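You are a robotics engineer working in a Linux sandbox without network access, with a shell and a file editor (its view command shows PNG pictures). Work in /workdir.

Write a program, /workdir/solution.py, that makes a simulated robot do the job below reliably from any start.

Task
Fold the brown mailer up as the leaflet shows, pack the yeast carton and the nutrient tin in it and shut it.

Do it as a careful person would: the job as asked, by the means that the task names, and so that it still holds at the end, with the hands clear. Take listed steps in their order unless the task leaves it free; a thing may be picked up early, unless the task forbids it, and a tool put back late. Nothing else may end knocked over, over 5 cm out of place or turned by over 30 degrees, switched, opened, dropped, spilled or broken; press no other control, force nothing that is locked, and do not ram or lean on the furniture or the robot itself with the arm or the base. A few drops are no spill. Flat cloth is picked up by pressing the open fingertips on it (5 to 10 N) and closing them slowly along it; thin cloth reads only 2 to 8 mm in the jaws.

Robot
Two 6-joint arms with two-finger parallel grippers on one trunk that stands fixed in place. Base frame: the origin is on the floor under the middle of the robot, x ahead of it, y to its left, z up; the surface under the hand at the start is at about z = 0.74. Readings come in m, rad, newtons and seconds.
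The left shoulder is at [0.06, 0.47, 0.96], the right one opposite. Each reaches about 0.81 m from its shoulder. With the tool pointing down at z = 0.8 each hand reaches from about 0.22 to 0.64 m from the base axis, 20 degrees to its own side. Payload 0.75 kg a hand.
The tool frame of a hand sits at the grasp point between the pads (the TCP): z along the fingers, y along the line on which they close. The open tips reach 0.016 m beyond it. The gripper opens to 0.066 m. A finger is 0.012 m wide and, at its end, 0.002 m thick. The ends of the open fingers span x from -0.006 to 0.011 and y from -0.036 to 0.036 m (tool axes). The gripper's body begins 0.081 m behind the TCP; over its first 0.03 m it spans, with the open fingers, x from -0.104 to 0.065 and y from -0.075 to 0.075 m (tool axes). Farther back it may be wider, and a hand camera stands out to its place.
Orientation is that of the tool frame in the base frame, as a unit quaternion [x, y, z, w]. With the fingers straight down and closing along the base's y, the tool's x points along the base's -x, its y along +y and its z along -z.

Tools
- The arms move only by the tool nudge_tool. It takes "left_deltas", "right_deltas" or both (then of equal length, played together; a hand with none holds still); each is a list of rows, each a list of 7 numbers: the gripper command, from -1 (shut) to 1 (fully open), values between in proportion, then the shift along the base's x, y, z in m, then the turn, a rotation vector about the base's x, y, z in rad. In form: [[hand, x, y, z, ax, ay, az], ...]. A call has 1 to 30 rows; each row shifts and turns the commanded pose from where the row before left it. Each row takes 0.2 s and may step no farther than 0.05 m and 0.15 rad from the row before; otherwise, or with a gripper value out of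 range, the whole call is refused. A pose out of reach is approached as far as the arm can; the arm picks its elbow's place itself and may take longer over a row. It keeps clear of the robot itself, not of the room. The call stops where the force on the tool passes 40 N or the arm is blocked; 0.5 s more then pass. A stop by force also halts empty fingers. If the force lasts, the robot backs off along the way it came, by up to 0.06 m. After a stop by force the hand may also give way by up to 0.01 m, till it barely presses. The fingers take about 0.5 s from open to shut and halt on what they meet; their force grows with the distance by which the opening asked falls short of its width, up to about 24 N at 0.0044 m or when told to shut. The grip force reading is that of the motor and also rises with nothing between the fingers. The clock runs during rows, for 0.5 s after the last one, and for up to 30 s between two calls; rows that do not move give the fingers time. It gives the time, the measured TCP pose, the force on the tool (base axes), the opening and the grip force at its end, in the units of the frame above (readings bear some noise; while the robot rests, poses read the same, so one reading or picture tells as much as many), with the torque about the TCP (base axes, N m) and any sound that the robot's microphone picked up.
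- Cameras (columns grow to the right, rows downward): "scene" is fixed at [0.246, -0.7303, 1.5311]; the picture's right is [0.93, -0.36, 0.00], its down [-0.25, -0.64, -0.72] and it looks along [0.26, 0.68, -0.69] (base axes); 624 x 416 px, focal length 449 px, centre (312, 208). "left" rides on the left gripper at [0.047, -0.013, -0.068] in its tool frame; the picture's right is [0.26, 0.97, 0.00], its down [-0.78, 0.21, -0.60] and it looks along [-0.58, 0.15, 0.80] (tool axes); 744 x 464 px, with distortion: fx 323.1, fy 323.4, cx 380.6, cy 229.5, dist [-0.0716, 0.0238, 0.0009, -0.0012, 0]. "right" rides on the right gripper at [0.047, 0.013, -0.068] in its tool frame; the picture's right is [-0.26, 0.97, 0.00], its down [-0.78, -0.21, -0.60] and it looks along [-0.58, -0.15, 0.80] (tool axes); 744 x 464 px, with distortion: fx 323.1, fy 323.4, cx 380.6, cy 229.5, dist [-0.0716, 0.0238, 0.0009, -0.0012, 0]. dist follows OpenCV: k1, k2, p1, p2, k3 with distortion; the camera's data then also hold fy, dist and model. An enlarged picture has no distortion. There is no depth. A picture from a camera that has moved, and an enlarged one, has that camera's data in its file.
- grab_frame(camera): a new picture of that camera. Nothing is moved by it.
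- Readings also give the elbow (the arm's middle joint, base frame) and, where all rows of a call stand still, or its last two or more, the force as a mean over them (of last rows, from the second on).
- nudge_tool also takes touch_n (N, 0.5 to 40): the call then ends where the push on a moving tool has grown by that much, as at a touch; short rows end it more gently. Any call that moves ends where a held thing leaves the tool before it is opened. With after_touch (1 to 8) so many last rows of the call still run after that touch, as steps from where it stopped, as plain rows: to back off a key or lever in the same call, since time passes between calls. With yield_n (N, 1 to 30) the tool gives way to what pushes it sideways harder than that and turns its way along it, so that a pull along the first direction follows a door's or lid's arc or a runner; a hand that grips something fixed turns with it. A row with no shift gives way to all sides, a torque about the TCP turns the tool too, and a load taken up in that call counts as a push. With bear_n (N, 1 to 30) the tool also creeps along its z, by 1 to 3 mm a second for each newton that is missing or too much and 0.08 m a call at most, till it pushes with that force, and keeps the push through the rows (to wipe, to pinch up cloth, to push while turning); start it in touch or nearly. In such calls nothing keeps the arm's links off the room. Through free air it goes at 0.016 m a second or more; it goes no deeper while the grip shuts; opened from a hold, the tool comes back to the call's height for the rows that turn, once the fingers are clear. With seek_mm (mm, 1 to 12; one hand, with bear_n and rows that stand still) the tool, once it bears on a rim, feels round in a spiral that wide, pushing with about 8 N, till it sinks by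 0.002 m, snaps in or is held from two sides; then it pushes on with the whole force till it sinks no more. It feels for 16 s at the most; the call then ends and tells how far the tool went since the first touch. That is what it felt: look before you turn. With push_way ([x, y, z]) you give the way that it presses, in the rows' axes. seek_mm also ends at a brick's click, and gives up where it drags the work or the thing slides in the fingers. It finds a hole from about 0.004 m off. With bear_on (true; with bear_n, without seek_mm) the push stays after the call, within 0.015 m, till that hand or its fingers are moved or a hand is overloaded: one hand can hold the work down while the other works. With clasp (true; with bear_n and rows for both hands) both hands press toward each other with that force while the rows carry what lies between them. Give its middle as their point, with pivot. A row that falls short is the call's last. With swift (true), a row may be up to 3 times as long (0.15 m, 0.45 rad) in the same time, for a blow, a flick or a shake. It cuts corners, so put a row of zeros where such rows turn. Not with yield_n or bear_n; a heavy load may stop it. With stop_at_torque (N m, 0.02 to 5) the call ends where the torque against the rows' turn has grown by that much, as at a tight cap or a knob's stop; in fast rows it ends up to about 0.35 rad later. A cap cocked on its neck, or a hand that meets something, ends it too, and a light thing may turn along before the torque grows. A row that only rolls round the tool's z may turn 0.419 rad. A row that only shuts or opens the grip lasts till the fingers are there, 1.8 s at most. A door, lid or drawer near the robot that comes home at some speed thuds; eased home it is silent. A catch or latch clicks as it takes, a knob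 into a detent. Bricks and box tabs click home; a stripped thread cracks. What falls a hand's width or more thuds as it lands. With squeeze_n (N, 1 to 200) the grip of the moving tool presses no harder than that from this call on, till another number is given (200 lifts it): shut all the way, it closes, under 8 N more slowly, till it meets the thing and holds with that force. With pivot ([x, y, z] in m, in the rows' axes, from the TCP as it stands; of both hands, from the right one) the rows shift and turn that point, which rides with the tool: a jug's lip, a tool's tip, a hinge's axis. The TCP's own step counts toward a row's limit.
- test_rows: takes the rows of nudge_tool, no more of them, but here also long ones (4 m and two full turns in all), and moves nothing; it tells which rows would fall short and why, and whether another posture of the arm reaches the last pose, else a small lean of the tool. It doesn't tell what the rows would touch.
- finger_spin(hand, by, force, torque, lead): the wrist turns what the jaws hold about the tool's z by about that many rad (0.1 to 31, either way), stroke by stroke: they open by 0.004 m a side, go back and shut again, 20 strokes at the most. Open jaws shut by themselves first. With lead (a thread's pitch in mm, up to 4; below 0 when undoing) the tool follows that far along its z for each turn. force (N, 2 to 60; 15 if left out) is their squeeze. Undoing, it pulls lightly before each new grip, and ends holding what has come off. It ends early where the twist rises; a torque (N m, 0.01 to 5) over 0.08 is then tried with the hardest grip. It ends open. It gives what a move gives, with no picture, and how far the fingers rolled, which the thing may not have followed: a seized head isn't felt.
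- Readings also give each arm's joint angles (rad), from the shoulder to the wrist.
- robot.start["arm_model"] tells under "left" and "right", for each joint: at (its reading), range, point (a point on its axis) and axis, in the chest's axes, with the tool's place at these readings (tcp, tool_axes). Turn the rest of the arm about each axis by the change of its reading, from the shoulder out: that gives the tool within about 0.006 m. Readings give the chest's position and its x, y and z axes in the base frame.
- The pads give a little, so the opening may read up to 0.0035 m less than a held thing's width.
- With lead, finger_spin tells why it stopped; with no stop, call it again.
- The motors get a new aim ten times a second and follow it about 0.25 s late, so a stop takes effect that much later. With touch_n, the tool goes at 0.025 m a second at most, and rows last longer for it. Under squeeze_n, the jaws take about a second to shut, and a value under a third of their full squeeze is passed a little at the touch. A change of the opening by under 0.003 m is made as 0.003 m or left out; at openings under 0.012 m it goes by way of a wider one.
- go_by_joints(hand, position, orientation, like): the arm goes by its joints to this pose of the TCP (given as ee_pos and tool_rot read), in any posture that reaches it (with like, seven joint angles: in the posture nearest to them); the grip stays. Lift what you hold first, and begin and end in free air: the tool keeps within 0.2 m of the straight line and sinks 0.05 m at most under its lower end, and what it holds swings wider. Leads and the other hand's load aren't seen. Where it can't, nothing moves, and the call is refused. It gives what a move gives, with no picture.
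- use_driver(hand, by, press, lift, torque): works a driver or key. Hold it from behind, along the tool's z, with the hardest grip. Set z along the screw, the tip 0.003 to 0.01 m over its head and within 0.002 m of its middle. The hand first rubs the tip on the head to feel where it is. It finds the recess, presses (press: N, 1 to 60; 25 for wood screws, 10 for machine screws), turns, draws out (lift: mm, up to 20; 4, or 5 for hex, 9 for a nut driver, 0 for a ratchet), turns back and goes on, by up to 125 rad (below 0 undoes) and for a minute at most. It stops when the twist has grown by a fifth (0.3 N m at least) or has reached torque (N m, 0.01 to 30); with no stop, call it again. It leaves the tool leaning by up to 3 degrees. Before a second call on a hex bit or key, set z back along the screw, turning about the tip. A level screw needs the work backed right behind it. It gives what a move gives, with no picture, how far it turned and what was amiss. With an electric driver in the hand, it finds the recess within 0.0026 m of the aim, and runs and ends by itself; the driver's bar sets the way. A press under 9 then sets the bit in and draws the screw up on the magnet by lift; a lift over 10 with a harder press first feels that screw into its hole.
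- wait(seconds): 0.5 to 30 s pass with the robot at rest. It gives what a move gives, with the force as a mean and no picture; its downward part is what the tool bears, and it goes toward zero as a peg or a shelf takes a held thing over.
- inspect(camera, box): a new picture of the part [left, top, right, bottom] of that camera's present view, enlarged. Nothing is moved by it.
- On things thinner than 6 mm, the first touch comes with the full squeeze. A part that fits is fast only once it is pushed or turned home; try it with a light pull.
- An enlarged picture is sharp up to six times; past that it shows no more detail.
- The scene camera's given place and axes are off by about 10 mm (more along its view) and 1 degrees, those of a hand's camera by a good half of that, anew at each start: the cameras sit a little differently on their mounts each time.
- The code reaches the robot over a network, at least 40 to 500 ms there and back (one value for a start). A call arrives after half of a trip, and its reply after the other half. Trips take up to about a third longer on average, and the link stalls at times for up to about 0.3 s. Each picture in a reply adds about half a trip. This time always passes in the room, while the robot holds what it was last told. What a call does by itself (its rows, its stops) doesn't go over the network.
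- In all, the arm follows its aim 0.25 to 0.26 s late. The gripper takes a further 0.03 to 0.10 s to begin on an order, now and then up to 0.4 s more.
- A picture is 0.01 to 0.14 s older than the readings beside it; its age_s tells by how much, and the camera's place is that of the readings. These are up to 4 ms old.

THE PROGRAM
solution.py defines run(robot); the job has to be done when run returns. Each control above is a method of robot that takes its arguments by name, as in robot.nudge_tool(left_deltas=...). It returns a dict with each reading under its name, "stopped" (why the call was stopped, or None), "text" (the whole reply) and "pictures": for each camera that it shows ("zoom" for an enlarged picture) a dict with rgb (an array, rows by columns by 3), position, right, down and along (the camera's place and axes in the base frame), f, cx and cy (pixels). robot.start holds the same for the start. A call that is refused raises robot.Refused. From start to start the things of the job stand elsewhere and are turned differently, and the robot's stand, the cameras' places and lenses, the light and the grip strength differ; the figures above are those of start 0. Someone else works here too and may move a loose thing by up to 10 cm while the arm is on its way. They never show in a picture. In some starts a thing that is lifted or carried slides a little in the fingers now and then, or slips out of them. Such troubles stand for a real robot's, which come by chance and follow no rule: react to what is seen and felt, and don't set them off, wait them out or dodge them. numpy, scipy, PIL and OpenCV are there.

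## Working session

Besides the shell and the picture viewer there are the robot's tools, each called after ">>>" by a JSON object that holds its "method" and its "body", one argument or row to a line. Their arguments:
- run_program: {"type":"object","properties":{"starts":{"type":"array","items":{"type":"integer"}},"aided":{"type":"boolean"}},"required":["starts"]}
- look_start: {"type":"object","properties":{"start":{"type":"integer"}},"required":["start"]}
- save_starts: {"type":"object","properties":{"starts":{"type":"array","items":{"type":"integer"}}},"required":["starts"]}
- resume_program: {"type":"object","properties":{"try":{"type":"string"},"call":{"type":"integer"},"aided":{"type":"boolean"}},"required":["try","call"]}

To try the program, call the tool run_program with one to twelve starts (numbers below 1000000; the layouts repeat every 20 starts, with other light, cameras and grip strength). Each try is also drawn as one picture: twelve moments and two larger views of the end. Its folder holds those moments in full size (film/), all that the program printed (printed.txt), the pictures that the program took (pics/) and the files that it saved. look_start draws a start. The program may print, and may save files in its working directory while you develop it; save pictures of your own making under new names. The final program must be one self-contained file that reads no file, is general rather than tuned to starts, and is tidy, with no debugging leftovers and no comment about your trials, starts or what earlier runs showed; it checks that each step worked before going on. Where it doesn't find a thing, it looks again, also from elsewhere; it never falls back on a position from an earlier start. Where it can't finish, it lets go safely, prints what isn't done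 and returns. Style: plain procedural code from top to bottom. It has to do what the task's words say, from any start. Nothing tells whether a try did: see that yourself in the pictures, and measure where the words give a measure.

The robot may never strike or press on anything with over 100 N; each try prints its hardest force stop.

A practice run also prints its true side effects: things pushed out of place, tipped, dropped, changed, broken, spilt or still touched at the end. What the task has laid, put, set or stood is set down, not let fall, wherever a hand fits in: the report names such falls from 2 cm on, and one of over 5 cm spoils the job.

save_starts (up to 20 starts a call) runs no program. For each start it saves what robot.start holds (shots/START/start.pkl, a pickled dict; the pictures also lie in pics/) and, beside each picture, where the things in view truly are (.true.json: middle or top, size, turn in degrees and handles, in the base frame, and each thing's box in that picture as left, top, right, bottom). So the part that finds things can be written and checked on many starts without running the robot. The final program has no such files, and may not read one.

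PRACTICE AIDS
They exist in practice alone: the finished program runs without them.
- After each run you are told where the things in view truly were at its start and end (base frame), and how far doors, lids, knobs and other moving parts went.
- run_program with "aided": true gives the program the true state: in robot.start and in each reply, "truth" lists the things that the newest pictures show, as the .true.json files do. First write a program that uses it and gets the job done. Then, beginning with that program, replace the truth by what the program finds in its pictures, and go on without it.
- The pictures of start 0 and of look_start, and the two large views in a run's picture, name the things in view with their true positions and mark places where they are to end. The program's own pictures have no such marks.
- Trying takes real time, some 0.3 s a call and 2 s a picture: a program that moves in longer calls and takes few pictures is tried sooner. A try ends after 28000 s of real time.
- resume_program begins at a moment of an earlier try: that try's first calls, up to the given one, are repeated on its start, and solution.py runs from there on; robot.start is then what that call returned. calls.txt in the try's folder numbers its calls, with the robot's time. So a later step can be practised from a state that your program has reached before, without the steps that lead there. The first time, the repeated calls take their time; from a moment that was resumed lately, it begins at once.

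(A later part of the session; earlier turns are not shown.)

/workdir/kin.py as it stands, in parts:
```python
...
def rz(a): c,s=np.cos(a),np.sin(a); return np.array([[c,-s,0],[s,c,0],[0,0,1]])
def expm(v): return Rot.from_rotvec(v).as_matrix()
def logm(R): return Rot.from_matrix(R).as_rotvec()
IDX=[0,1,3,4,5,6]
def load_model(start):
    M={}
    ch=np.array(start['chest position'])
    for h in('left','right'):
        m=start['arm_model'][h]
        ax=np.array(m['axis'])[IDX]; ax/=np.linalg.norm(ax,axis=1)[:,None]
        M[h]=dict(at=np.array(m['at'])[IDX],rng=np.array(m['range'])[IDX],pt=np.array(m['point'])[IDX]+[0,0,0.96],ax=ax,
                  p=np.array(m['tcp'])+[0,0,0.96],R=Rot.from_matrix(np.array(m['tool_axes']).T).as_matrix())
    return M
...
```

View /workdir/v/s1.png

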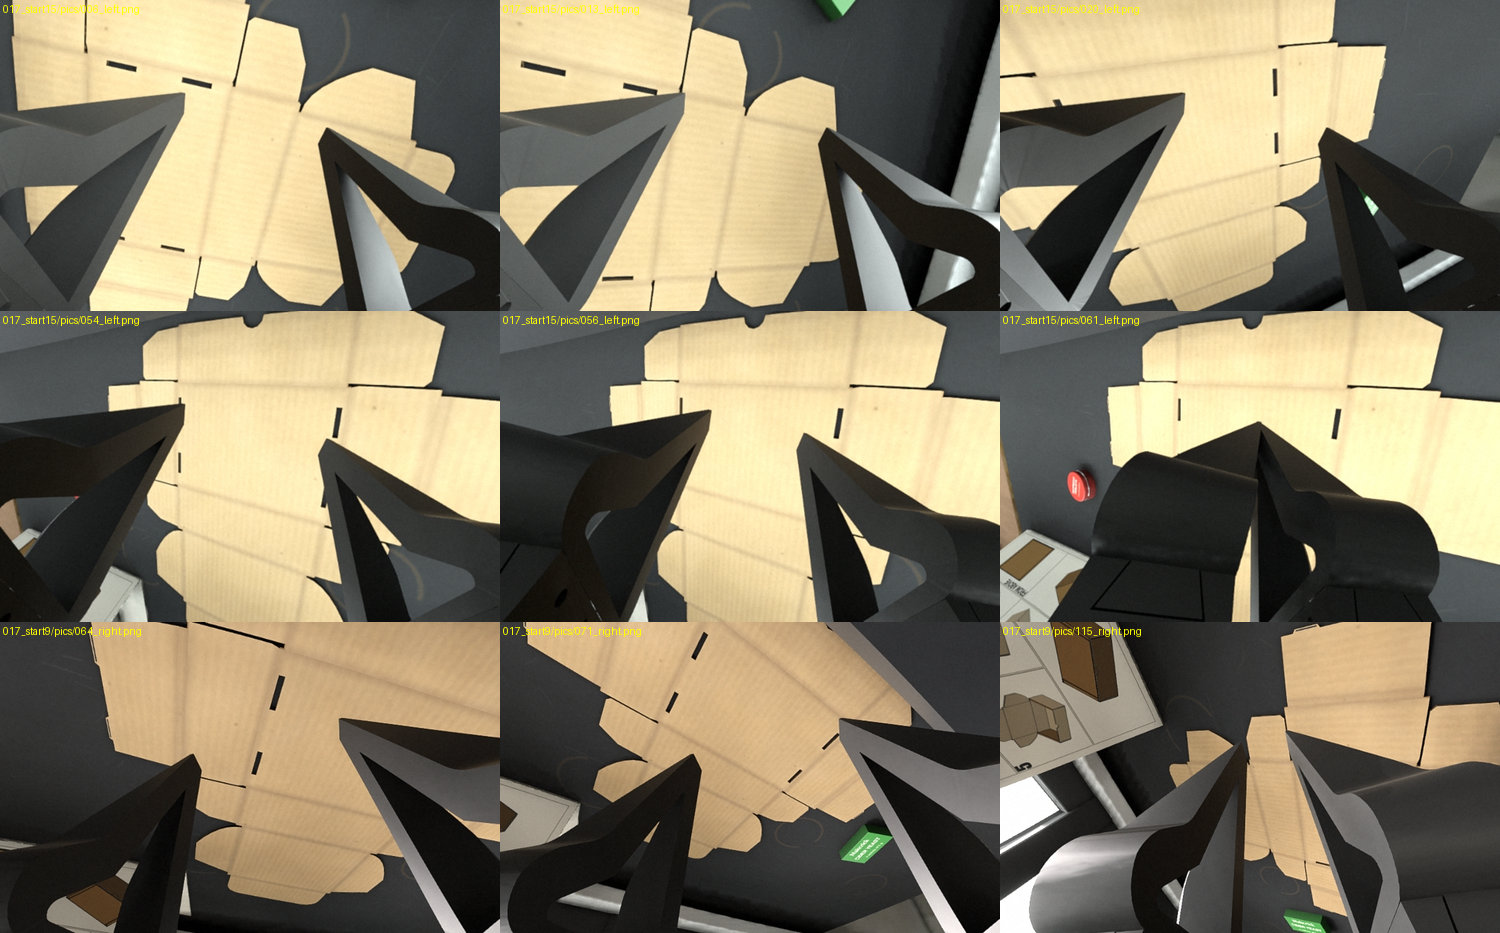

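```bash
cd /workdir && cat > vis.py <<'E'
import numpy as np, cv2
from kin import *
TABLE=0.74;THICK=0.0029
def arc(cu,cv,r,a0,a1,n): return [(cu+r*np.cos(a),cv+r*np.sin(a)) for a in np.radians(np.linspace(a0,a1,n))]
def both(half): return half+[(u,-v) for u,v in half[::-1]]
def across(half): return half+[(-u,v) for u,v in half[::-1]]
EAR=[(64,90),(64,143.4),(67,146.4),(103.7,146.4),(117,122),(118.5,90)]
def panels():
    P={'base':(None,(0,0),(1,0),both([(-61.5,93.3),(61.5,93.3)])),
       'front':('base',(-61.5,0),(-1,0),both([(-61.5,90),(-121.5,90)]+arc(-121.5,0,10.5,90,15,4))),
       'back':('base',(61.5,0),(1,0),both([(61.5,90),(120.5,90),(120.5,84),(122.8,84)])),
       'lid':('back',(122.8,0),(1,0),both([(122.8,82),(242.4,82)])),
       'tuck':('lid',(242.4,0),(1,0),both([(242.4,76.5)]+arc(276,56.5,20,90,0,5)))}
    for s,k in((1,'L'),(-1,'R')):
        for n,par,v0,poly in(('fear','front',90,[(-u,v) for u,v in EAR]),('bear','back',90,EAR),
            ('wing','lid',82,[(125,82),(131,98.3),(144,112.8),(158,123.7),(175,132.6),(216.5,132.6),(233.5,82)]),
            ('outer','base',93.3,across([(61.5,93.3),(62.1,99),(62.1,154.1)])),('top','outer'+k,154.1,across([(58.1,154.1),(58.1,161.1)])),
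            ('inner','top'+k,161.1,across([(58.1,161.1),(55.3,218.4),(43.4,218.4),(41.8,221.5),(22.4,221.5),(20.8,218.4)]))):
            P[n+k]=(par,(0,s*v0),(0,s),[(u,s*v) for u,v in poly])
    return {n:dict(parent=a,at=np.r_[b,0]/1000,out=np.r_[c,0.],poly=np.array(d)/1000) for n,(a,b,c,d) in P.items()}
P=panels();NAMES=list(P)
SLOTS=[np.array([(a*19.2,b*83.7),(a*44.8,b*83.7),(a*44.8,b*88.4),(a*19.2,b*88.4)])/1000 for a in(1,-1) for b in(1,-1)]
def flat_px(p): return (np.asarray(p)[...,:2]+[0.13,0.23])*4000
FLAT=np.full((1840,1760),-1,np.int16)
for i,n in enumerate(NAMES): cv2.fillPoly(FLAT,[np.round(flat_px(P[n]['poly'])).astype(np.int32)],i)
for s in SLOTS: cv2.fillPoly(FLAT,[np.round(flat_px(s)).astype(np.int32)],-1)
def outline(step=0.003):
    pts=[];tan=[];own=[];seg=[];k=0
    for i,poly in [(i,P[n]['poly']) for i,n in enumerate(NAMES)]+[(0,s) for s in SLOTS]:
        for a,b in zip(poly,np.roll(poly,-1,0)):
            l=np.linalg.norm(b-a);n=int(l/step+0.5);k+=1
            for f in (np.arange(n)+0.5)/max(n,1): pts.append(a+(b-a)*f);tan.append((b-a)/l);own.append(i);seg.append(k)
    pts,tan,own=np.array(pts),np.array(tan),np.array(own);nrm=tan[:,::-1]*[1,-1]
    c=np.round(flat_px(pts+nrm*0.0007)).astype(int);nrm[FLAT[c[:,1],c[:,0]]==own]*=-1
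    c=np.round(flat_px(pts+nrm*0.0007)).astype(int)
    z=np.zeros((len(pts),1))
    return np.c_[pts,z],np.c_[tan,z],np.c_[nrm,z],own,np.array(seg),FLAT[c[:,1],c[:,0]]<0
PTS,TAN,NRM,OWN,SEG,CUT=outline()
def place(ang):
    "rotation and shift of each panel in the mailer's frame (origin on the table)"
    T={}
    for n,p in P.items():
        if p['parent'] is None: T[n]=(np.eye(3),np.array([0,0,THICK/2]));continue
        R0,t0=T[p['parent']];R=expm(np.cross(p['out'],[0,0,1])*np.radians(ang.get(n,0)))
        T[n]=(R0@R,t0+R0@(p['at']-R@p['at']))
    return np.array([T[n][0] for n in NAMES]),np.array([T[n][1] for n in NAMES])
def lens(pic):
    return np.array([[pic['f'],0,pic['cx']],[0,pic.get('fy',pic['f']),pic['cy']],[0,0,1]]),np.array(pic.get('dist',np.zeros(5)),float)
def campose(pic):
    return np.array(pic['position'],float),Rot.from_matrix(np.c_[pic['right'],pic['down'],pic['along']]).as_matrix()
def project(pic,X):
    K,d=lens(pic);z=np.maximum(X[...,2],1e-3);x=X[...,0]/z;y=X[...,1]/z;r=np.minimum(x*x+y*y,2.5);g=1+d[0]*r+d[1]*r*r
    return np.stack([K[0,0]*(x*g+2*d[2]*x*y+d[3]*(r+2*x*x))+K[0,2],K[1,1]*(y*g+2*d[3]*x*y+d[2]*(r+2*y*y))+K[1,2]],-1)
def rays(pic,px):
    K,d=lens(pic);u=cv2.undistortPointsIter(np.asarray(px,float).reshape(-1,1,2),K,d,None,None,(3,12,1e-6))[:,0]
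    return np.c_[u,np.ones(len(u))]
def cast(c,D,Rs,ts):
    "first panel that each ray meets (-1: none) and how far along"
    who=np.full(len(D),-1);far=np.full(len(D),np.inf)
    for i,(R,t) in enumerate(zip(Rs,ts)):
        o=(c-t)@R;d=D@R;s=(np.sign(o[2])*THICK/2-o[2])/(d[:,2]+1e-12)
        k=np.clip(np.round(flat_px(o+d*s[:,None])),0,[1759,1839]).astype(int)
        hit=(FLAT[k[:,1],k[:,0]]==i)&(s>0)&(s<far);who[hit]=i;far[hit]=s[hit]
    return who,far
def finger_hull(gap,s):
    return np.array([[x,s*(gap/2+y),z] for z,xs,ys in((0.016,(-0.006,0.006),(0,0.003)),(-0.05,(-0.03,0.03),(0,0.028)),(-0.081,(-0.035,0.035),(0,0.045))) for x in xs for y in ys])
def blot(mask,pic,X,grow):
    X=np.concatenate([X]+[X[i]+(X-X[i])*f for i in range(len(X)) for f in(.25,.5)]);X=X[X[:,2]>0.012]
    if len(X)<3: return
    h=cv2.convexHull(np.clip(project(pic,X),-3000,3000).astype(np.int32));cv2.fillConvexPoly(mask,h,1);cv2.polylines(mask,[h],True,1,2*grow)
def sample(img,px): 
    return cv2.remap(img,px[...,0].astype(np.float32),px[...,1].astype(np.float32),cv2.INTER_LINEAR,borderMode=cv2.BORDER_REPLICATE)
def edge_points(Rs,ts,c):
    R=Rs[OWN];X=np.einsum('nij,nj->ni',R,PTS)+ts[OWN];side=np.sign(np.einsum('ni,ni->n',c-X,R[:,:,2]))
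    return X+R[:,:,2]*(side*THICK/2)[:,None],np.einsum('nij,nj->ni',R,TAN),np.einsum('nij,nj->ni',R,NRM)
def match(pic,mask,c,Rc,ang,reach):
    Rs,ts=place(ang);X,T,N=edge_points(Rs,ts,c);f=lambda Y:project(pic,(Y-c)@Rc)
    p=f(X);t=f(X+T*1e-4)-p;t/=np.linalg.norm(t,axis=1)[:,None]+1e-12;n=t[:,::-1]*[1,-1];n*=np.sign(np.einsum('ni,ni->n',n,f(X+N*1e-4)-p))[:,None]
    Hh,Ww=mask.shape
    ok=CUT&(((X-c)@Rc)[:,2]>0.02)&(p[:,0]>5)&(p[:,0]<Ww-6)&(p[:,1]>5)&(p[:,1]<Hh-6)
    i=np.flatnonzero(ok);p,n,t=p[i],n[i],t[i]
    if not len(i): return i,p,n,np.zeros(0,bool)
    w=max(2.,min(reach,4)*1.0)
    ok=(cast(c,rays(pic,p-n*2)@Rc.T,Rs,ts)[0]==OWN[i])&(cast(c,rays(pic,p+n*w)@Rc.T,Rs,ts)[0]<0)&(sample(mask,p[None])[0]==0)
    i,p,n,t=i[ok],p[ok],n[ok],t[ok]
    if not len(i): return i,p,n,np.zeros(0,bool)
    s=np.arange(-reach-2,reach+2.1,0.5)
    prof=sum(sample(pic['card'],p[:,None]+n[:,None]*s[None,:,None]+t[:,None]*k) for k in(-1.5,0,1.5))/3
    g=prof[:,:-4]-prof[:,4:];s=s[2:-2]
    k=np.clip(np.argmax(g*(1-0.3*(s/reach)**2),1),1,len(s)-2);r=np.arange(len(k));a,b,d=g[r,k-1],g[r,k],g[r,k+1]
    off=s[k]+0.5*np.clip(0.5*(a-d)/np.minimum(a-2*b+d,-1e-6),-1,1)
    return i,p+n*off[:,None],n,b>12
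def prepare(pic):
    a=pic['rgb'].astype(np.float32);pic['card']=np.clip(a[...,0]-a[...,2],0,25)/25*a[...,0]*0.5+0.5*np.minimum(a[...,0],40+4*np.clip(a[...,0]-a[...,2],0,99))
def fit(pic,mask,c,Rc,ang={},reaches=(30,20,12,8,5,3,3),sig=(0.02,0.1)):
    c0,R0=c,Rc;x=np.zeros(6);W0=1/np.r_[[sig[0]]*3,[sig[1]]*3]
    for reach in reaches:
        i,q,n,good=match(pic,mask,c,Rc,ang,reach)
        X=edge_points(*place(ang),c)[0][i][good];q,n=q[good],n[good]
        def res(x): return np.einsum('ni,ni->n',project(pic,(X-c0-x[:3])@(expm(x[3:])@R0))-q,n)
        for it in range(4):
            r=res(x);J=np.array([(res(x+d*1e-5)-r)/1e-5 for d in np.eye(6)]).T
            w=1/(1+(r/(reach*(0.5 if it<2 else 0.2)))**2)**2
            A=J.T@(J*w[:,None])+np.diag(W0**2);x=x-np.linalg.solve(A,J.T@(w*r)+W0**2*x)
        c,Rc=c0+x[:3],expm(x[3:])@R0
    return c,Rc,dict(i=i[good],q=q,n=n,r=res(x),seen=len(i),A=A)
def draw(pic,c,Rc,ang={},mask=None,info=None):
    im=pic['rgb'][...,::-1].copy();X=edge_points(*place(ang),c)[0];Y=(X-c)@Rc
    if mask is not None: im[mask>0,0]=120
    for p in project(pic,Y[Y[:,2]>0.02]): cv2.circle(im,(int(p[0]*16),int(p[1]*16)),10,(0,0,255),-1,cv2.LINE_AA,4)
    if info:
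        for p in info['q']: cv2.circle(im,(int(p[0]*16),int(p[1]*16)),10,(0,255,0),-1,cv2.LINE_AA,4)
    return im
E
cat > cal1.py <<'E'
import sys,pickle;from vis import *
np.set_printoptions(precision=1,suppress=True,linewidth=170)
def boxpose(T):
    a=np.array(T['left inner wall']['centre'])-T['right inner wall']['centre']
    c=np.mean([T[n]['centre'] for n in T if 'wall' in n and('left' in n or 'right' in n)]+[T['brown mailer']['centre']],0)
    return np.r_[c[:2],TABLE],rz(np.arctan2(a[1],a[0])-np.pi/2)
out=[]
for run in sys.argv[1:]:
    M,data=pickle.load(open(run+'/data.pkl','rb'));b,Rb=boxpose(data[-1][3]);ims=[];res=[]
    for h,pic,r,T in data[1:]:
        prepare(pic);c,Rc=campose(pic);p=np.array(r[h+'_ee_pos']);R=Rot.from_quat(r[h+'_tool_rot']).as_matrix()
        mask=np.zeros(pic['card'].shape,np.uint8)
        for s in(1,-1): blot(mask,pic,(finger_hull(r[h+'_finger_gap'],s)@R.T+p-c)@Rc,10)
        c1,R1,info=fit(pic,mask,(c-b)@Rb,Rb.T@Rc,reaches=(40,30,20,12,8,5,3,3))
        ims.append(draw(pic,c1,R1,mask=mask,info=info))
        ct,Rt=b+Rb@c1,Rb@R1;dR=Rt@Rc.T;tipr=p+R@[0,0,0.016];tipt=ct+dR@(tipr-c)
        print(h[0],info['seen'],(np.abs(info['r'])<1).sum(),'%.2f'%np.median(np.abs(info['r'])),'cam',(ct-c)*1000,'rot(tool)',np.degrees(R.T@logm(dR)),'tip',(tipt-tipr)*1000,np.array(r[h+'_joint angles'])[IDX])
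        res.append(dict(h=h,c=ct,R=Rt,c1=c1,R1=R1,info=info))
    pickle.dump(res,open(run+'/fits.pkl','wb'))
    cv2.imwrite('v/s1.png',np.vstack([np.hstack([ims[i],ims[i+1]]) for i in(0,18)]))
E
time python3 cal1.py runs/017_start15 runs/017_start9
```

```text
l 366 284 0.52 cam [-0.7 -1.9  3.7] rot(tool) [ 0.6  0.4 -0.8] tip [-0.8 -1.   3.5] [ 0.9  0.8  1.  -0.2  1.6 -0.7]
l 314 277 0.25 cam [0.8 1.4 5.8] rot(tool) [ 0.4  0.2 -1. ] tip [0.4 1.7 5.5] [ 0.4  0.6  1.6  0.6  1.2 -0.6]
l 270 199 0.41 cam [-2.8 -1.8  2.5] rot(tool) [ 0.6  0.6 -1. ] tip [-2.8 -0.6  2.5] [ 1.   0.8  1.  -0.5  1.6 -0.5]
l 283 253 0.28 cam [-1.8  0.1  3.2] rot(tool) [ 0.1  0.4 -1. ] tip [-2.4  1.   2.9] [ 1.1  0.9  1.  -0.3  1.4  0.8]
l 338 315 0.30 cam [ 0.7 -1.   2.5] rot(tool) [ 0.1  0.4 -0.8] tip [ 0.1 -0.1  2.5] [ 1.1  0.7  1.2 -0.1  1.6  0.8]
l 275 247 0.21 cam [2.5 2.3 2.9] rot(tool) [ 0.4  0.4 -1. ] tip [1.7 2.3 2.8] [0.9 0.4 1.8 0.7 0.9 0.6]
l 281 248 0.29 cam [0.9 1.5 3.3] rot(tool) [ 0.2  0.3 -0.9] tip [0.1 1.7 3. ] [1.  0.4 1.9 0.1 0.7 1.3]
l 322 276 0.32 cam [0.4 0.9 3.1] rot(tool) [ 0.   0.3 -0.8] tip [-0.5  1.2  2.8] [ 1.1  0.6  1.4 -0.   1.2  1.6]
l 168 161 0.25 cam [-0.9  0.8  3.4] rot(tool) [ 0.1  0.1 -0.9] tip [-1.6  0.5  3.3] [ 1.   1.1  0.6 -0.1  1.6  2.6]
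l 271 212 0.49 cam [-2.  -0.5  5. ] rot(tool) [ 0.2  0.5 -1.1] tip [-1.6  0.6  4.5] [ 0.7  0.6  1.6  0.   1.  -0.6]
l 327 308 0.20 cam [2.2 1.4 3.7] rot(tool) [ 0.5 -0.2 -0.9] tip [2.2 1.3 3.8] [ 0.6  0.7  1.5  0.5  1.4 -1.2]
l 223 214 0.21 cam [1.2 1.1 3.6] rot(tool) [ 0.5  0.6 -1. ] tip [1.  2.2 2.9] [ 1.2  0.6  1.5  0.   1.1 -0.1]
l 228 188 0.25 cam [0.3 2.2 3.3] rot(tool) [ 0.1  0.3 -0.9] tip [-0.5  1.9  3.3] [0.8 0.6 1.3 0.4 1.1 1.8]
l 327 298 0.33 cam [3.8 0.9 4. ] rot(tool) [ 0.5  0.4 -1. ] tip [2.9 1.2 3.8] [0.8 0.4 1.8 0.7 1.1 0. ]
l 239 233 0.31 cam [3.7 1.3 4.2] rot(tool) [ 0.5  0.5 -1. ] tip [2.8 1.6 4. ] [0.8 0.4 1.8 0.7 1.1 0. ]
l 235 229 0.25 cam [3.9 1.4 4.2] rot(tool) [ 0.5  0.5 -1. ] tip [2.8 1.7 3.9] [0.8 0.4 1.8 0.7 1.1 0. ]
l 253 249 0.27 cam [3.6 0.9 4.2] rot(tool) [ 0.4  0.5 -1. ] tip [2.6 1.2 3.9] [0.8 0.4 1.8 0.7 1.1 0. ]
r 266 253 0.32 cam [ 2.5  4.7 -5.9] rot(tool) [ 1.8 -1.3 -1.1] tip [ 5.1  4.1 -4.4] [ 1.1  0.6  1.5 -0.   1.2  0.7]
r 418 356 0.35 cam [-1.8  6.8 -4.3] rot(tool) [ 2.1  0.7 -1.2] tip [ 0.4  6.3 -4.1] [ 1.1  0.6  1.5 -0.2  1.1 -0.6]
r 340 302 0.24 cam [ 1.   6.1 -6. ] rot(tool) [ 2.1 -0.7 -0.8] tip [ 3.6  5.2 -5. ] [1.2 0.6 1.2 0.  1.3 0.4]
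r 251 222 0.31 cam [ 0.7  6.  -5.8] rot(tool) [ 2.4 -1.  -0.4] tip [ 3.8  5.2 -3.7] [ 1.1  0.9  0.9 -0.2  1.5  0.4]
r 323 303 0.28 cam [ 3.4  3.6 -4.6] rot(tool) [ 1.  -1.3 -1.5] tip [ 5.5  3.8 -3.1] [ 1.2  0.6  1.6 -0.1  0.9  1. ]
r 371 313 0.26 cam [-2.2  7.1 -3.7] rot(tool) [ 2.   0.9 -1.2] tip [-0.5  5.8 -4.3] [ 0.9  0.6  1.4  0.2  1.2 -0.7]
r 423 374 0.29 cam [-1.3  6.9 -4.4] rot(tool) [ 2.1  0.7 -1.2] tip [ 0.7  6.  -4.7] [ 1.   0.4  1.6  0.1  1.1 -0.5]
r 281 263 0.20 cam [ 1.5  5.8 -5.1] rot(tool) [ 2.  -0.7 -1.1] tip [ 3.8  5.5 -4. ] [ 1.2  0.6  1.4 -0.1  1.1  0.3]
r 314 269 0.39 cam [ 1.8  2.  -5.6] rot(tool) [ 0.4 -1.2 -1.7] tip [ 3.8  1.2 -4.5] [1.1 0.4 1.6 0.  0.8 1.7]
r 267 264 0.26 cam [ 2.2  3.6 -4.7] rot(tool) [ 1.2 -1.6 -1. ] tip [ 4.6  3.1 -2.8] [ 1.1  0.8  1.  -0.1  1.3  1. ]
r 138 119 0.20 cam [ 0.3  4.8 -4.5] rot(tool) [-0.1 -1.1 -1.7] tip [ 2.3  4.1 -2.8] [ 1.1  0.7  1.5 -0.4  0.6  2.1]
r 320 288 0.27 cam [ 0.5  4.2 -4.7] rot(tool) [ 1.7 -0.  -1.7] tip [ 1.   3.1 -5.1] [ 0.9  0.5  2.   1.   0.6 -0.1]
r 290 260 0.20 cam [ 0.   7.1 -4.1] rot(tool) [ 1.7  0.3 -1.6] tip [ 1.1  6.6 -4. ] [ 0.9  0.4  1.8  0.1  0.8 -0.4]
r 362 335 0.29 cam [ 0.5  8.  -4.9] rot(tool) [ 2.1 -0.2 -1.3] tip [ 2.1  8.6 -3.6] [ 1.1  0.3  1.8 -0.5  1.  -0.1]
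r 278 251 0.28 cam [ 0.1  8.1 -5.1] rot(tool) [ 2.2 -0.2 -1.3] tip [ 1.8  8.7 -3.7] [ 1.1  0.3  1.8 -0.5  1.  -0.1]
r 183 170 0.28 cam [-1.   9.1 -5.6] rot(tool) [ 2.5 -0.  -1.3] tip [ 1.1  9.4 -4.1] [ 1.1  0.3  1.8 -0.5  1.  -0.1]
r 146 144 0.22 cam [-0.8  8.7 -5.4] rot(tool) [ 2.4 -0.1 -1.3] tip [ 1.3  9.1 -3.9] [ 1.1  0.3  1.8 -0.5  1.  -0.1]
l 338 265 0.50 cam [-11.1  -2.1  -4.7] rot(tool) [-2.   0.7 -0.7] tip [-7.6 -1.2 -4.6] [ 0.9  0.8  1.1 -0.2  1.5 -0.7]
l 324 285 0.27 cam [-8.7 -9.6  0.4] rot(tool) [-1.9  0.6 -0.5] tip [-7.7 -7.1 -1.5] [ 0.4  0.5  1.6  0.7  1.2 -0.6]
l 278 226 0.51 cam [-9.8 -1.8 -6.8] rot(tool) [-1.9  0.4 -0.8] tip [-6.5 -1.5 -5.6] [ 1.   0.8  1.1 -0.5  1.5 -0.5]
l 268 245 0.27 cam [-3.8 -9.  -7.7] rot(tool) [-0.7 -1.  -0.6] tip [-2.3 -8.3 -6.2] [ 1.1  0.8  1.1 -0.3  1.4  0.8]
l 355 330 0.27 cam [-4.2 -7.6 -9.4] rot(tool) [-0.9 -1.1 -0.8] tip [-2.2 -6.8 -8.1] [ 1.1  0.7  1.3 -0.1  1.6  0.8]
l 266 162 0.25 cam [ -1.9 -10.1  -3.9] rot(tool) [-0.8 -0.7 -0.1] tip [-1.  -8.6 -4.1] [0.9 0.3 1.9 0.8 0.8 0.6]
l 284 261 0.33 cam [ 1.3 -9.2 -4.2] rot(tool) [ 0.2 -0.4  0.2] tip [ 2.  -9.3 -3.9] [1.1 0.4 2.  0.1 0.7 1.3]
l 321 291 0.23 cam [ 2.1 -8.1 -5.8] rot(tool) [ 0.3 -0.5 -0.3] tip [ 2.9 -8.  -5.4] [ 1.1  0.5  1.4 -0.   1.2  1.6]
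l 163 148 0.32 cam [ 4.2  0.2 -3.6] rot(tool) [ 0.9  0.5 -0.9] tip [ 4.8 -0.5 -4.4] [ 1.   1.   0.8 -0.1  1.5  2.6]
l 260 202 0.47 cam [-10.2  -6.1  -4.5] rot(tool) [-1.8  0.5 -0.1] tip [-7.7 -4.8 -4.4] [ 0.7  0.5  1.6  0.   0.9 -0.6]
l 327 308 0.29 cam [-11.4  -3.1  -0.9] rot(tool) [-1.5  1.3 -0.6] tip [-9.6 -1.5 -3.4] [ 0.5  0.6  1.6  0.5  1.4 -1.2]
l 224 199 0.24 cam [-8.7 -6.1 -5. ] rot(tool) [-1.5  0.  -0.4] tip [-6.4 -5.3 -4.8] [ 1.2  0.6  1.6  0.   1.  -0.1]
l 238 202 0.24 cam [ 3.9 -5.3 -6.2] rot(tool) [ 0.4 -0.3 -0.3] tip [ 4.4 -5.1 -6.1] [0.8 0.6 1.4 0.4 1.1 1.8]
l 306 246 0.34 cam [ -4.3 -10.6  -2.2] rot(tool) [-1.5 -0.1 -0.3] tip [-3.6 -8.4 -3.1] [0.8 0.4 1.9 0.7 1.  0. ]
l 229 195 0.33 cam [ -4.3 -10.7  -2.1] rot(tool) [-1.5 -0.1 -0.3] tip [-3.5 -8.4 -3. ] [0.8 0.4 1.9 0.7 1.  0. ]
l 225 196 0.35 cam [ -4.  -10.7  -2.1] rot(tool) [-1.5 -0.  -0.4] tip [-3.4 -8.4 -3.1] [0.8 0.4 1.9 0.7 1.  0. ]
l 244 210 0.31 cam [ -4.4 -10.4  -2.1] rot(tool) [-1.5 -0.1 -0.3] tip [-3.6 -8.2 -3. ] [0.8 0.4 1.9 0.7 1.  0. ]
r 322 307 0.28 cam [-2.2 -4.7 -0.5] rot(tool) [ 1.6 -2.1 -3.9] tip [ 0.9 -2.2  1.3] [ 1.1  0.6  1.5 -0.   1.2  0.8]
r 390 348 0.31 cam [5.5 0.9 3. ] rot(tool) [ 2.4  0.8 -4. ] tip [5.8 0.6 2.9] [ 1.1  0.6  1.5 -0.2  1.1 -0.5]
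r 359 290 0.26 cam [ 0.5 -5.  -1.3] rot(tool) [ 2.1 -1.3 -3.3] tip [ 2.5 -3.4  0.2] [1.2 0.6 1.1 0.  1.3 0.4]
r 263 236 0.32 cam [-2.2 -2.1  1.8] rot(tool) [ 2.6 -1.8 -2.7] tip [ 0.9 -0.6  3.9] [ 1.1  0.9  0.9 -0.2  1.5  0.4]
r 326 315 0.23 cam [-4.  -4.9 -0.4] rot(tool) [ 0.5 -2.1 -4.4] tip [-1.1 -1.3  1.8] [ 1.2  0.6  1.5 -0.1  1.   1.1]
r 395 348 0.28 cam [ 3.7 -1.7 -0.4] rot(tool) [ 2.1  1.4 -3.8] tip [ 3.5 -2.9 -1.1] [ 0.9  0.6  1.3  0.2  1.2 -0.6]
r 433 387 0.26 cam [ 5.5 -2.  -0.8] rot(tool) [ 2.3  0.8 -3.8] tip [ 5.7 -2.5 -1.1] [ 1.1  0.4  1.6  0.1  1.1 -0.5]
r 287 248 0.16 cam [ 1.1 -4.6  0.8] rot(tool) [ 1.9 -1.2 -3.8] tip [ 2.4 -2.4  2.2] [ 1.2  0.7  1.3 -0.1  1.1  0.4]
r 325 275 0.31 cam [-10.3   0.3  -2.6] rot(tool) [-0.5 -1.5 -4.6] tip [-5.6  1.8 -0.3] [1.1 0.5 1.6 0.  0.8 1.7]
r 245 244 0.22 cam [-5.7 -3.7 -1.3] rot(tool) [ 0.8 -2.5 -3.5] tip [-2.1 -1.3  1.5] [ 1.1  0.8  1.  -0.1  1.3  1. ]
r 151 130 0.16 cam [-13.7   5.5  -3.9] rot(tool) [-1.3 -1.1 -4.7] tip [-8.9  7.4 -0.4] [ 1.1  0.7  1.5 -0.4  0.6  2.2]
r 304 280 0.18 cam [-8.9 -6.  -5.4] rot(tool) [ 1.6  0.1 -4.7] tip [-8.2 -4.8 -4.5] [ 0.9  0.5  1.9  1.1  0.6 -0. ]
r 298 271 0.20 cam [ 3.8 -3.3 -0.7] rot(tool) [ 1.7  0.3 -4.6] tip [ 2.7 -2.5 -0.6] [ 0.9  0.4  1.8  0.1  0.8 -0.3]
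r 372 346 0.23 cam [5.1 1.2 4.1] rot(tool) [ 2.2 -0.6 -4.1] tip [4.8 3.  4.7] [ 1.2  0.3  1.8 -0.5  1.1 -0.1]
r 288 262 0.24 cam [4.7 1.1 4.1] rot(tool) [ 2.3 -0.6 -4.1] tip [4.5 3.  4.8] [ 1.2  0.3  1.8 -0.5  1.1 -0.1]
r 191 179 0.28 cam [3.8 1.9 3.7] rot(tool) [ 2.6 -0.5 -4.1] tip [3.9 3.5 4.5] [ 1.2  0.3  1.8 -0.5  1.1 -0.1]
r 148 147 0.20 cam [3.8 1.7 3.7] rot(tool) [ 2.6 -0.5 -4.1] tip [3.9 3.4 4.5] [ 1.2  0.3  1.8 -0.5  1.1 -0.1]
real	0m6.972s
user	0m5.950s
sys	0m0.376s
```

View /workdir/v/s1.png

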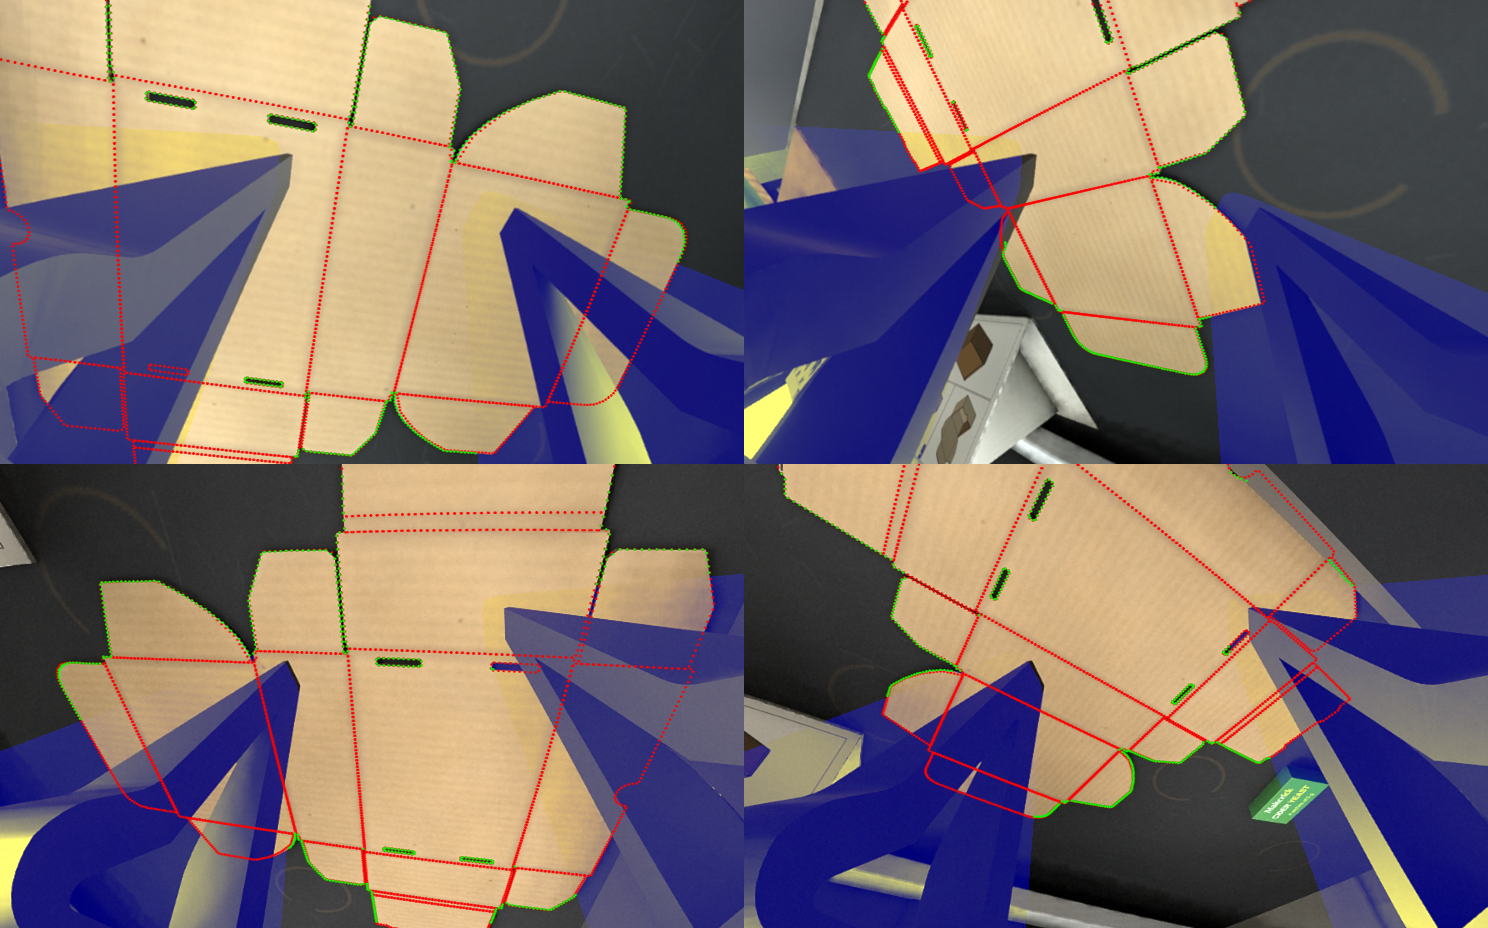

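```bash
cd /workdir && cat > ba.py <<'E'
import sys,pickle;from vis import *
np.set_printoptions(precision=1,suppress=True,linewidth=170)
polys=[P[n]['poly'] for n in NAMES]+SLOTS;own=list(NAMES)+['slot']*4
V=[];segs=[None]
def key(v,n):
    u,w=np.round(v*1000,1);sym=n[:-1] in('fear','bear','outer','top','inner') or n=='slot'
    n=n.rstrip('LR').replace('fear','ear').replace('bear','ear')
    k=(n,abs(u) if sym else u,abs(w))
    if k not in V: V.append(k)
    return V.index(k),np.array([np.sign(u) if sym else 1,np.sign(w)])
for poly,n in zip(polys,own):
    for a,b in zip(poly,np.roll(poly,-1,0)): segs.append((key(a,n),key(b,n),a,b))
nv=len(V)*2+1;A=np.zeros((nv,nv));g=np.zeros(nv)
for run in sys.argv[1:]:
    M,data=pickle.load(open(run+'/data.pkl','rb'));fits=pickle.load(open(run+'/fits.pkl','rb'))
    for (h,pic,r,T),f in zip(data[1:],fits):
        I=f['info'];c,Rc=f['c1'],f['R1'];X=edge_points(*place({}),c)[0][I['i']];n=I['n']
        res=lambda x,X=X:np.einsum('ni,ni->n',project(pic,(X-c-x[:3])@(expm(x[3:])@Rc))-I['q'],n)
        r0=res(np.zeros(6));Jp=np.array([(res(d*1e-5)-r0)/1e-5 for d in np.eye(6)]).T
        D=np.array([(res(np.zeros(6),X+d*1e-5)-r0)/1e-2 for d in np.eye(3)[:2]]).T
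        Jv=np.zeros((len(X),nv));Jv[:,-1]=1
        for k,i in enumerate(I['i']):
            (ia,sa),(ib,sb),a,b=segs[SEG[i]];t=np.linalg.norm(PTS[i,:2]-a)/np.linalg.norm(b-a)
            Jv[k,2*ia:2*ia+2]+=(1-t)*D[k]*sa;Jv[k,2*ib:2*ib+2]+=t*D[k]*sb
        w=1/(1+(r0/1.5)**2)**2;B=np.linalg.inv(Jp.T@(Jp*w[:,None]));C=Jv.T@(Jp*w[:,None])
        A+=Jv.T@(Jv*w[:,None])-C@B@C.T;g+=Jv.T@(w*r0)-C@B@(Jp.T@(w*r0))
x=-np.linalg.solve(A+np.eye(nv)*4,g)
for k,v in enumerate(V):
    if A[2*k,2*k]+A[2*k+1,2*k+1]>10: print(v[0],'%.1f %.1f -> %.1f %.1f'%(v[1],v[2],v[1]+x[2*k],v[2]+x[2*k+1]),end=' | ')
print(x[-1])
E
python3 ba.py runs/017_start15 runs/017_start9; python3 -c "
import json,numpy as np,collections
from kin import rz
A=collections.defaultdict(list)
for s in range(20):
    T={}
    for c in('scene','left','right'):
        d=json.load(open('shots/%d/pics/000_%s.true.json'%(s,c)));L=[v for v in d.values() if isinstance(v,list)][0]
        for t in L: T[t['name'].replace('brown mailer ','')]=t
    m=T['brown mailer'];R=rz(np.radians(m['yaw']+90))
    for n,t in T.items():
        if 'now' in t:
            for k in('centre','handles','pivot'):
                if k in t: A[n.replace('left ','').replace('right ','')+' '+k].append(np.abs((np.ravel(t[k])[:3]-m['centre'])@R)[:2])
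for n,v in sorted(A.items()): print(n,len(v),np.round(np.mean(v,0)*1000,1),end=' | ')
"
```

```text
base -61.5 93.3 -> -61.6 93.3 | base 61.5 93.3 -> 61.7 93.3 | front -61.5 90.0 -> -61.5 90.0 | front -121.5 90.0 -> -121.6 89.9 | front -121.5 10.5 -> -121.7 10.8 | front -117.1 9.5 -> -116.9 9.6 | front -113.5 6.7 -> -113.3 6.7 | front -111.4 2.7 -> -111.3 2.6 | back 61.5 90.0 -> 61.5 89.9 | back 120.5 90.0 -> 121.4 89.9 | back 120.5 84.0 -> 121.8 83.6 | back 122.8 84.0 -> 122.4 83.6 | lid 122.8 82.0 -> 122.8 82.0 | lid 242.4 82.0 -> 241.1 82.2 | tuck 242.4 76.5 -> 242.4 77.0 | tuck 276.0 76.5 -> 275.8 76.8 | tuck 283.7 75.0 -> 283.5 74.6 | tuck 290.1 70.6 -> 289.5 70.1 | tuck 294.5 64.2 -> 293.7 63.9 | tuck 296.0 56.5 -> 295.5 56.4 | ear 64.0 90.0 -> 64.4 90.0 | ear 64.0 143.4 -> 64.5 142.4 | ear 67.0 146.4 -> 68.0 146.4 | ear 103.7 146.4 -> 103.9 146.5 | ear 117.0 122.0 -> 117.6 121.6 | ear 118.5 90.0 -> 119.5 90.0 | wing 125.0 82.0 -> 124.2 82.3 | wing 131.0 98.3 -> 130.0 98.9 | wing 144.0 112.8 -> 143.7 113.3 | wing 158.0 123.7 -> 158.2 123.8 | wing 175.0 132.6 -> 174.9 133.1 | wing 216.5 132.6 -> 216.3 133.1 | wing 233.5 82.0 -> 234.1 82.2 | outer 61.5 93.3 -> 61.4 93.3 | outer 62.1 99.0 -> 62.6 98.9 | outer 62.1 154.1 -> 62.6 154.2 | top 58.1 154.1 -> 58.3 154.1 | top 58.1 161.1 -> 58.4 161.1 | inner 58.1 161.1 -> 58.4 161.1 | inner 55.3 218.4 -> 55.5 218.7 | inner 43.4 218.4 -> 43.8 218.8 | inner 41.8 221.5 -> 42.2 221.8 | inner 22.4 221.5 -> 22.2 221.8 | inner 20.8 218.4 -> 20.6 218.8 | slot 19.2 83.7 -> 19.3 83.8 | slot 44.8 83.7 -> 45.1 83.8 | slot 44.8 88.4 -> 45.1 88.6 | slot 19.2 88.4 -> 19.3 88.6 | 0.35047734464969155
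back ear centre 37 [ 90.8 117.3] | back ear handles 37 [ 86.7 139.4] | back ear pivot 37 [92.9 89.9] | back wall centre 19 [92.4  0.4] | back wall pivot 19 [61.5  0.4] | front ear centre 27 [ 90.9 117.3] | front ear handles 27 [ 87.  139.3] | front ear pivot 27 [92.9 89.8] | front wall centre 9 [91.6  0.7] | front wall pivot 9 [61.5  0.4] | inner wall centre 35 [  1.  191.3] | inner wall handles 35 [  1.1 213.4] | inner wall pivot 35 [  0.8 161.1] | lid centre 9 [182.6   1.2] | lid pivot 9 [122.8   0.6] | lid wing centre 25 [183.7 104.6] | lid wing handles 25 [196.7 125.9] | lid wing pivot 25 [180.8  82. ] | outer wall centre 36 [  0.8 124. ] | outer wall pivot 36 [ 0.6 93.3] | tuck flap centre 4 [268.8   1.5] | tuck flap handles 4 [288.    1.3] | tuck flap pivot 4 [242.4   1.3] | wall top centre 37 [  0.8 157.9] | wall top pivot 37 [  0.8 154.2] | 
```

```bash
cd /workdir && python3 - <<'E'
s=open('vis.py').read()
for a,b in [("EAR=[(64,90),(64,143.4),(67,146.4),(103.7,146.4),(117,122),(118.5,90)]","EAR=[(64.4,90),(64.4,142.4),(68,146.4),(103.9,146.4),(117.6,121.6),(119.5,90)]"),
("(-121.5,90)]+arc(-121.5,0,10.5","(-121.7,90)]+arc(-121.7,0,10.6"),("(120.5,90),(120.5,84),(122.8,84)","(121.7,90),(121.7,83.6),(122.8,83.6)"),
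("(242.4,76.5)]+arc(276,56.5,20,90,0,5)","(242.4,76.9)]+arc(274.5,56,20.9,90,0,5)"),
("[(125,82),(131,98.3),(144,112.8),(158,123.7),(175,132.6),(216.5,132.6),(233.5,82)]","[(124.2,82),(130,98.9),(143.7,113.3),(158.2,123.8),(174.9,133.1),(216.3,133.1),(234.2,82)]"),
("(62.1,99),(62.1,154.1)","(62.6,99),(62.6,154.1)"),("58.1","58.4"),("(55.3,218.4),(43.4,218.4),(41.8,221.5),(22.4,221.5),(20.8,218.4)","(55.5,218.7),(43.8,218.7),(42.2,221.8),(22.2,221.8),(20.6,218.7)"),
("19.2","19.3"),("44.8","45.1"),("83.7","83.8"),("88.4","88.6"),("off=s[k]+","off=s[k]-0.35+")]:
    assert a in s,a;s=s.replace(a,b)
open('vis.py','w').write(s)
E
python3 cal1.py runs/017_start15 runs/017_start9 | awk '{a+=$2;b+=$3;c+=$4}END{print a,b,c/NR}'
cat > cal2.py <<'E'
import sys,pickle;from vis import *
from scipy.optimize import least_squares
np.set_printoptions(precision=1,suppress=True,linewidth=170)
for run in sys.argv[1:]:
    M,data=pickle.load(open(run+'/data.pkl','rb'));fits=pickle.load(open(run+'/fits.pkl','rb'));LOG=pickle.load(open(run+'/log.pkl','rb'))
    for h in('left','right'):
        m=M[h];D=[];qp=None
        for (hh,pic,r,T),f in list(zip(data[1:],fits)):
            if hh!=h or len(D)>=14: continue
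            p=np.array(r[h+'_ee_pos']);R=Rot.from_quat(r[h+'_tool_rot']).as_matrix();q=ik(m,p,R,np.array(r[h+'_joint angles'])[IDX])[0]
            c,Rc=campose(pic);_,_,J,pts=fk(m,q,True)
            ax=J[3:].T;g=np.array([0,0,-9.8]);com=[(pts[1]+pts[2])/2,(pts[2]+pts[4])/2,pts[4]+0.09*R[:,2]-0.01*R[:,0]]
            tau=np.array([sum(ms*np.cross(cm-pts[j],g)@ax[j] for k,(ms,cm) in enumerate(zip((1,1,0.9),com)) if k>=[0,0,1,1,2,2][j]) for j in range(6)])
            D.append(dict(q=q,cl=R.T@(c-p),Rl=R.T@Rc,c=f['c'],R=f['R'],tau=tau,dq=np.sign(q-qp) if qp is not None else np.zeros(6)));qp=q
        for name,use in(('mount',[0]),('+off',[0,1]),('+off+base',[0,1,4]),('+off+sag',[0,1,2]),('+off+dir',[0,1,3]),('+off+sgn',[0,1,5]),('+off+gain',[0,1,6]),('all',[0,1,2,4,5,6])):
            def res(y,full=False):
                x=np.zeros((7,6));x[use]=y.reshape(-1,6);o=[]
                for d in D:
                    p,R=fk(m,d['q']+x[1]+x[2]*d['tau']+x[3]*d['dq']+x[5]*np.tanh(d['tau']/0.05)+x[6]*(d['q']-np.mean([e['q'] for e in D],0)))
                    p=expm(x[4,3:])@(p-[0.3,0,0.74])+[0.3,0,0.74]+x[4,:3];R=expm(x[4,3:])@R
                    c=p+R@(d['cl']+x[0,:3]);Rc=R@expm(x[0,3:])@d['Rl']
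                    w=logm(Rc@d['R'].T);o.append(np.r_[c-d['c']+np.cross(w,R[:,2]*0.12),w*0.1]*1000)
                return np.array(o) if full else np.r_[np.ravel(o),y*10]
            s=least_squares(res,np.zeros(6*len(use)));o=res(s.x,True)
            print(run[-7:],h[0],name,'rms',o.std(0),*( (s.x*1000).reshape(-1,6).round().astype(int) if name in('+off','+off+sag','+off+sgn') else []))
E
python3 cal2.py runs/017_start15 runs/017_start9
```

```text
19528 18989 0.107647
start15 l mount rms [0.8 0.7 0.7 0.5 0.2 0.1]
start15 l +off rms [0.5 0.4 0.4 0.2 0.1 0.1] [ 0  0 -5  4  1 -7] [-3  4 -3  5  7  5]
start15 l +off+base rms [0.3 0.3 0.2 0.1 0.1 0.1]
start15 l +off+sag rms [0.4 0.4 0.4 0.2 0.1 0.1] [ 0  0 -5  4  2 -6] [ -3   7 -17   5   5   6] [  0   0   4  -2  -1 -11]
start15 l +off+dir rms [0.4 0.4 0.4 0.2 0.1 0.1]
start15 l +off+sgn rms [0.5 0.4 0.4 0.2 0.1 0.1] [ 0  0 -5  4  1 -7] [-3  2 -2  5  7  5] [ 0  2 -2  0  0 -1]
start15 l +off+gain rms [0.3 0.3 0.4 0.2 0.1 0.1]
start15 l all rms [0.1 0.2 0.1 0.1 0.1 0.1]
start15 r mount rms [1.7 1.6 1.  1.2 0.8 0.5]
start15 r +off rms [0.3 0.2 0.2 0.1 0.1 0.1] [-4  2  2 10 -1  2] [ 11   5  -4 -30  -4   2]
start15 r +off+base rms [0.2 0.2 0.2 0.1 0.1 0. ]
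start15 r +off+sag rms [0.3 0.2 0.1 0.1 0.1 0.1] [-4  2  2  9 -1  2] [ 11  11 -12 -30  -4   2] [ 0  0  2  0 -2 -2]
start15 r +off+dir rms [0.2 0.2 0.2 0.1 0.1 0.1]
start15 r +off+sgn rms [0.3 0.2 0.2 0.1 0.1 0.1] [-4  2  2 10 -1  2] [ 11   3  -2 -30  -4   2] [ 0  3 -2  0  0 -1]
start15 r +off+gain rms [0.1 0.1 0.1 0.1 0.1 0.1]
start15 r all rms [0.1 0.  0.1 0.1 0.  0.1]
_start9 l mount rms [0.8 1.6 1.4 1.  0.6 0.3]
_start9 l +off rms [0.5 0.3 0.3 0.2 0.1 0.1] [ -1  -8   4  -9   5 -10] [ 10   0   2 -17 -12  12]
_start9 l +off+base rms [0.3 0.2 0.2 0.1 0.1 0.1]
_start9 l +off+sag rms [0.5 0.3 0.3 0.2 0.1 0.1] [ -1  -8   5  -9   5 -11] [ 10  -1  -7 -17 -12  13] [ 0  0  3  6 -1 -8]
_start9 l +off+dir rms [0.5 0.3 0.3 0.2 0.1 0.1]
_start9 l +off+sgn rms [0.5 0.3 0.3 0.2 0.1 0.1] [ -1  -8   4  -9   5 -11] [ 10   0   1 -17 -11  12] [ 0  0  1  1 -1 -2]
_start9 l +off+gain rms [0.3 0.3 0.2 0.2 0.1 0.1]
_start9 l all rms [0.1 0.1 0.1 0.1 0.1 0.1]
_start9 r mount rms [2.7 2.5 1.6 1.9 1.1 1. ]
_start9 r +off rms [0.4 0.2 0.4 0.1 0.1 0.1] [  4  -4  -2  -3   0 -14] [ 18   3  -1 -48  -8 -16]
_start9 r +off+base rms [0.2 0.2 0.3 0.1 0.1 0. ]
_start9 r +off+sag rms [0.4 0.2 0.3 0.1 0.1 0.1] [  4  -4  -3  -3   0 -14] [ 17  11  -7 -48  -8 -16] [ 0 -1  1 -2 -1  2]
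_start9 r +off+dir rms [0.2 0.2 0.4 0.1 0.1 0.1]
_start9 r +off+sgn rms [0.4 0.2 0.4 0.1 0.1 0.1] [  4  -4  -2  -3   0 -14] [ 18   1  -1 -48  -8 -16] [ 0  1 -1  0  0  0]
_start9 r +off+gain rms [0.1 0.1 0.3 0.1 0.1 0.1]
_start9 r all rms [0.1 0.1 0.2 0.1 0.1 0.1]
```

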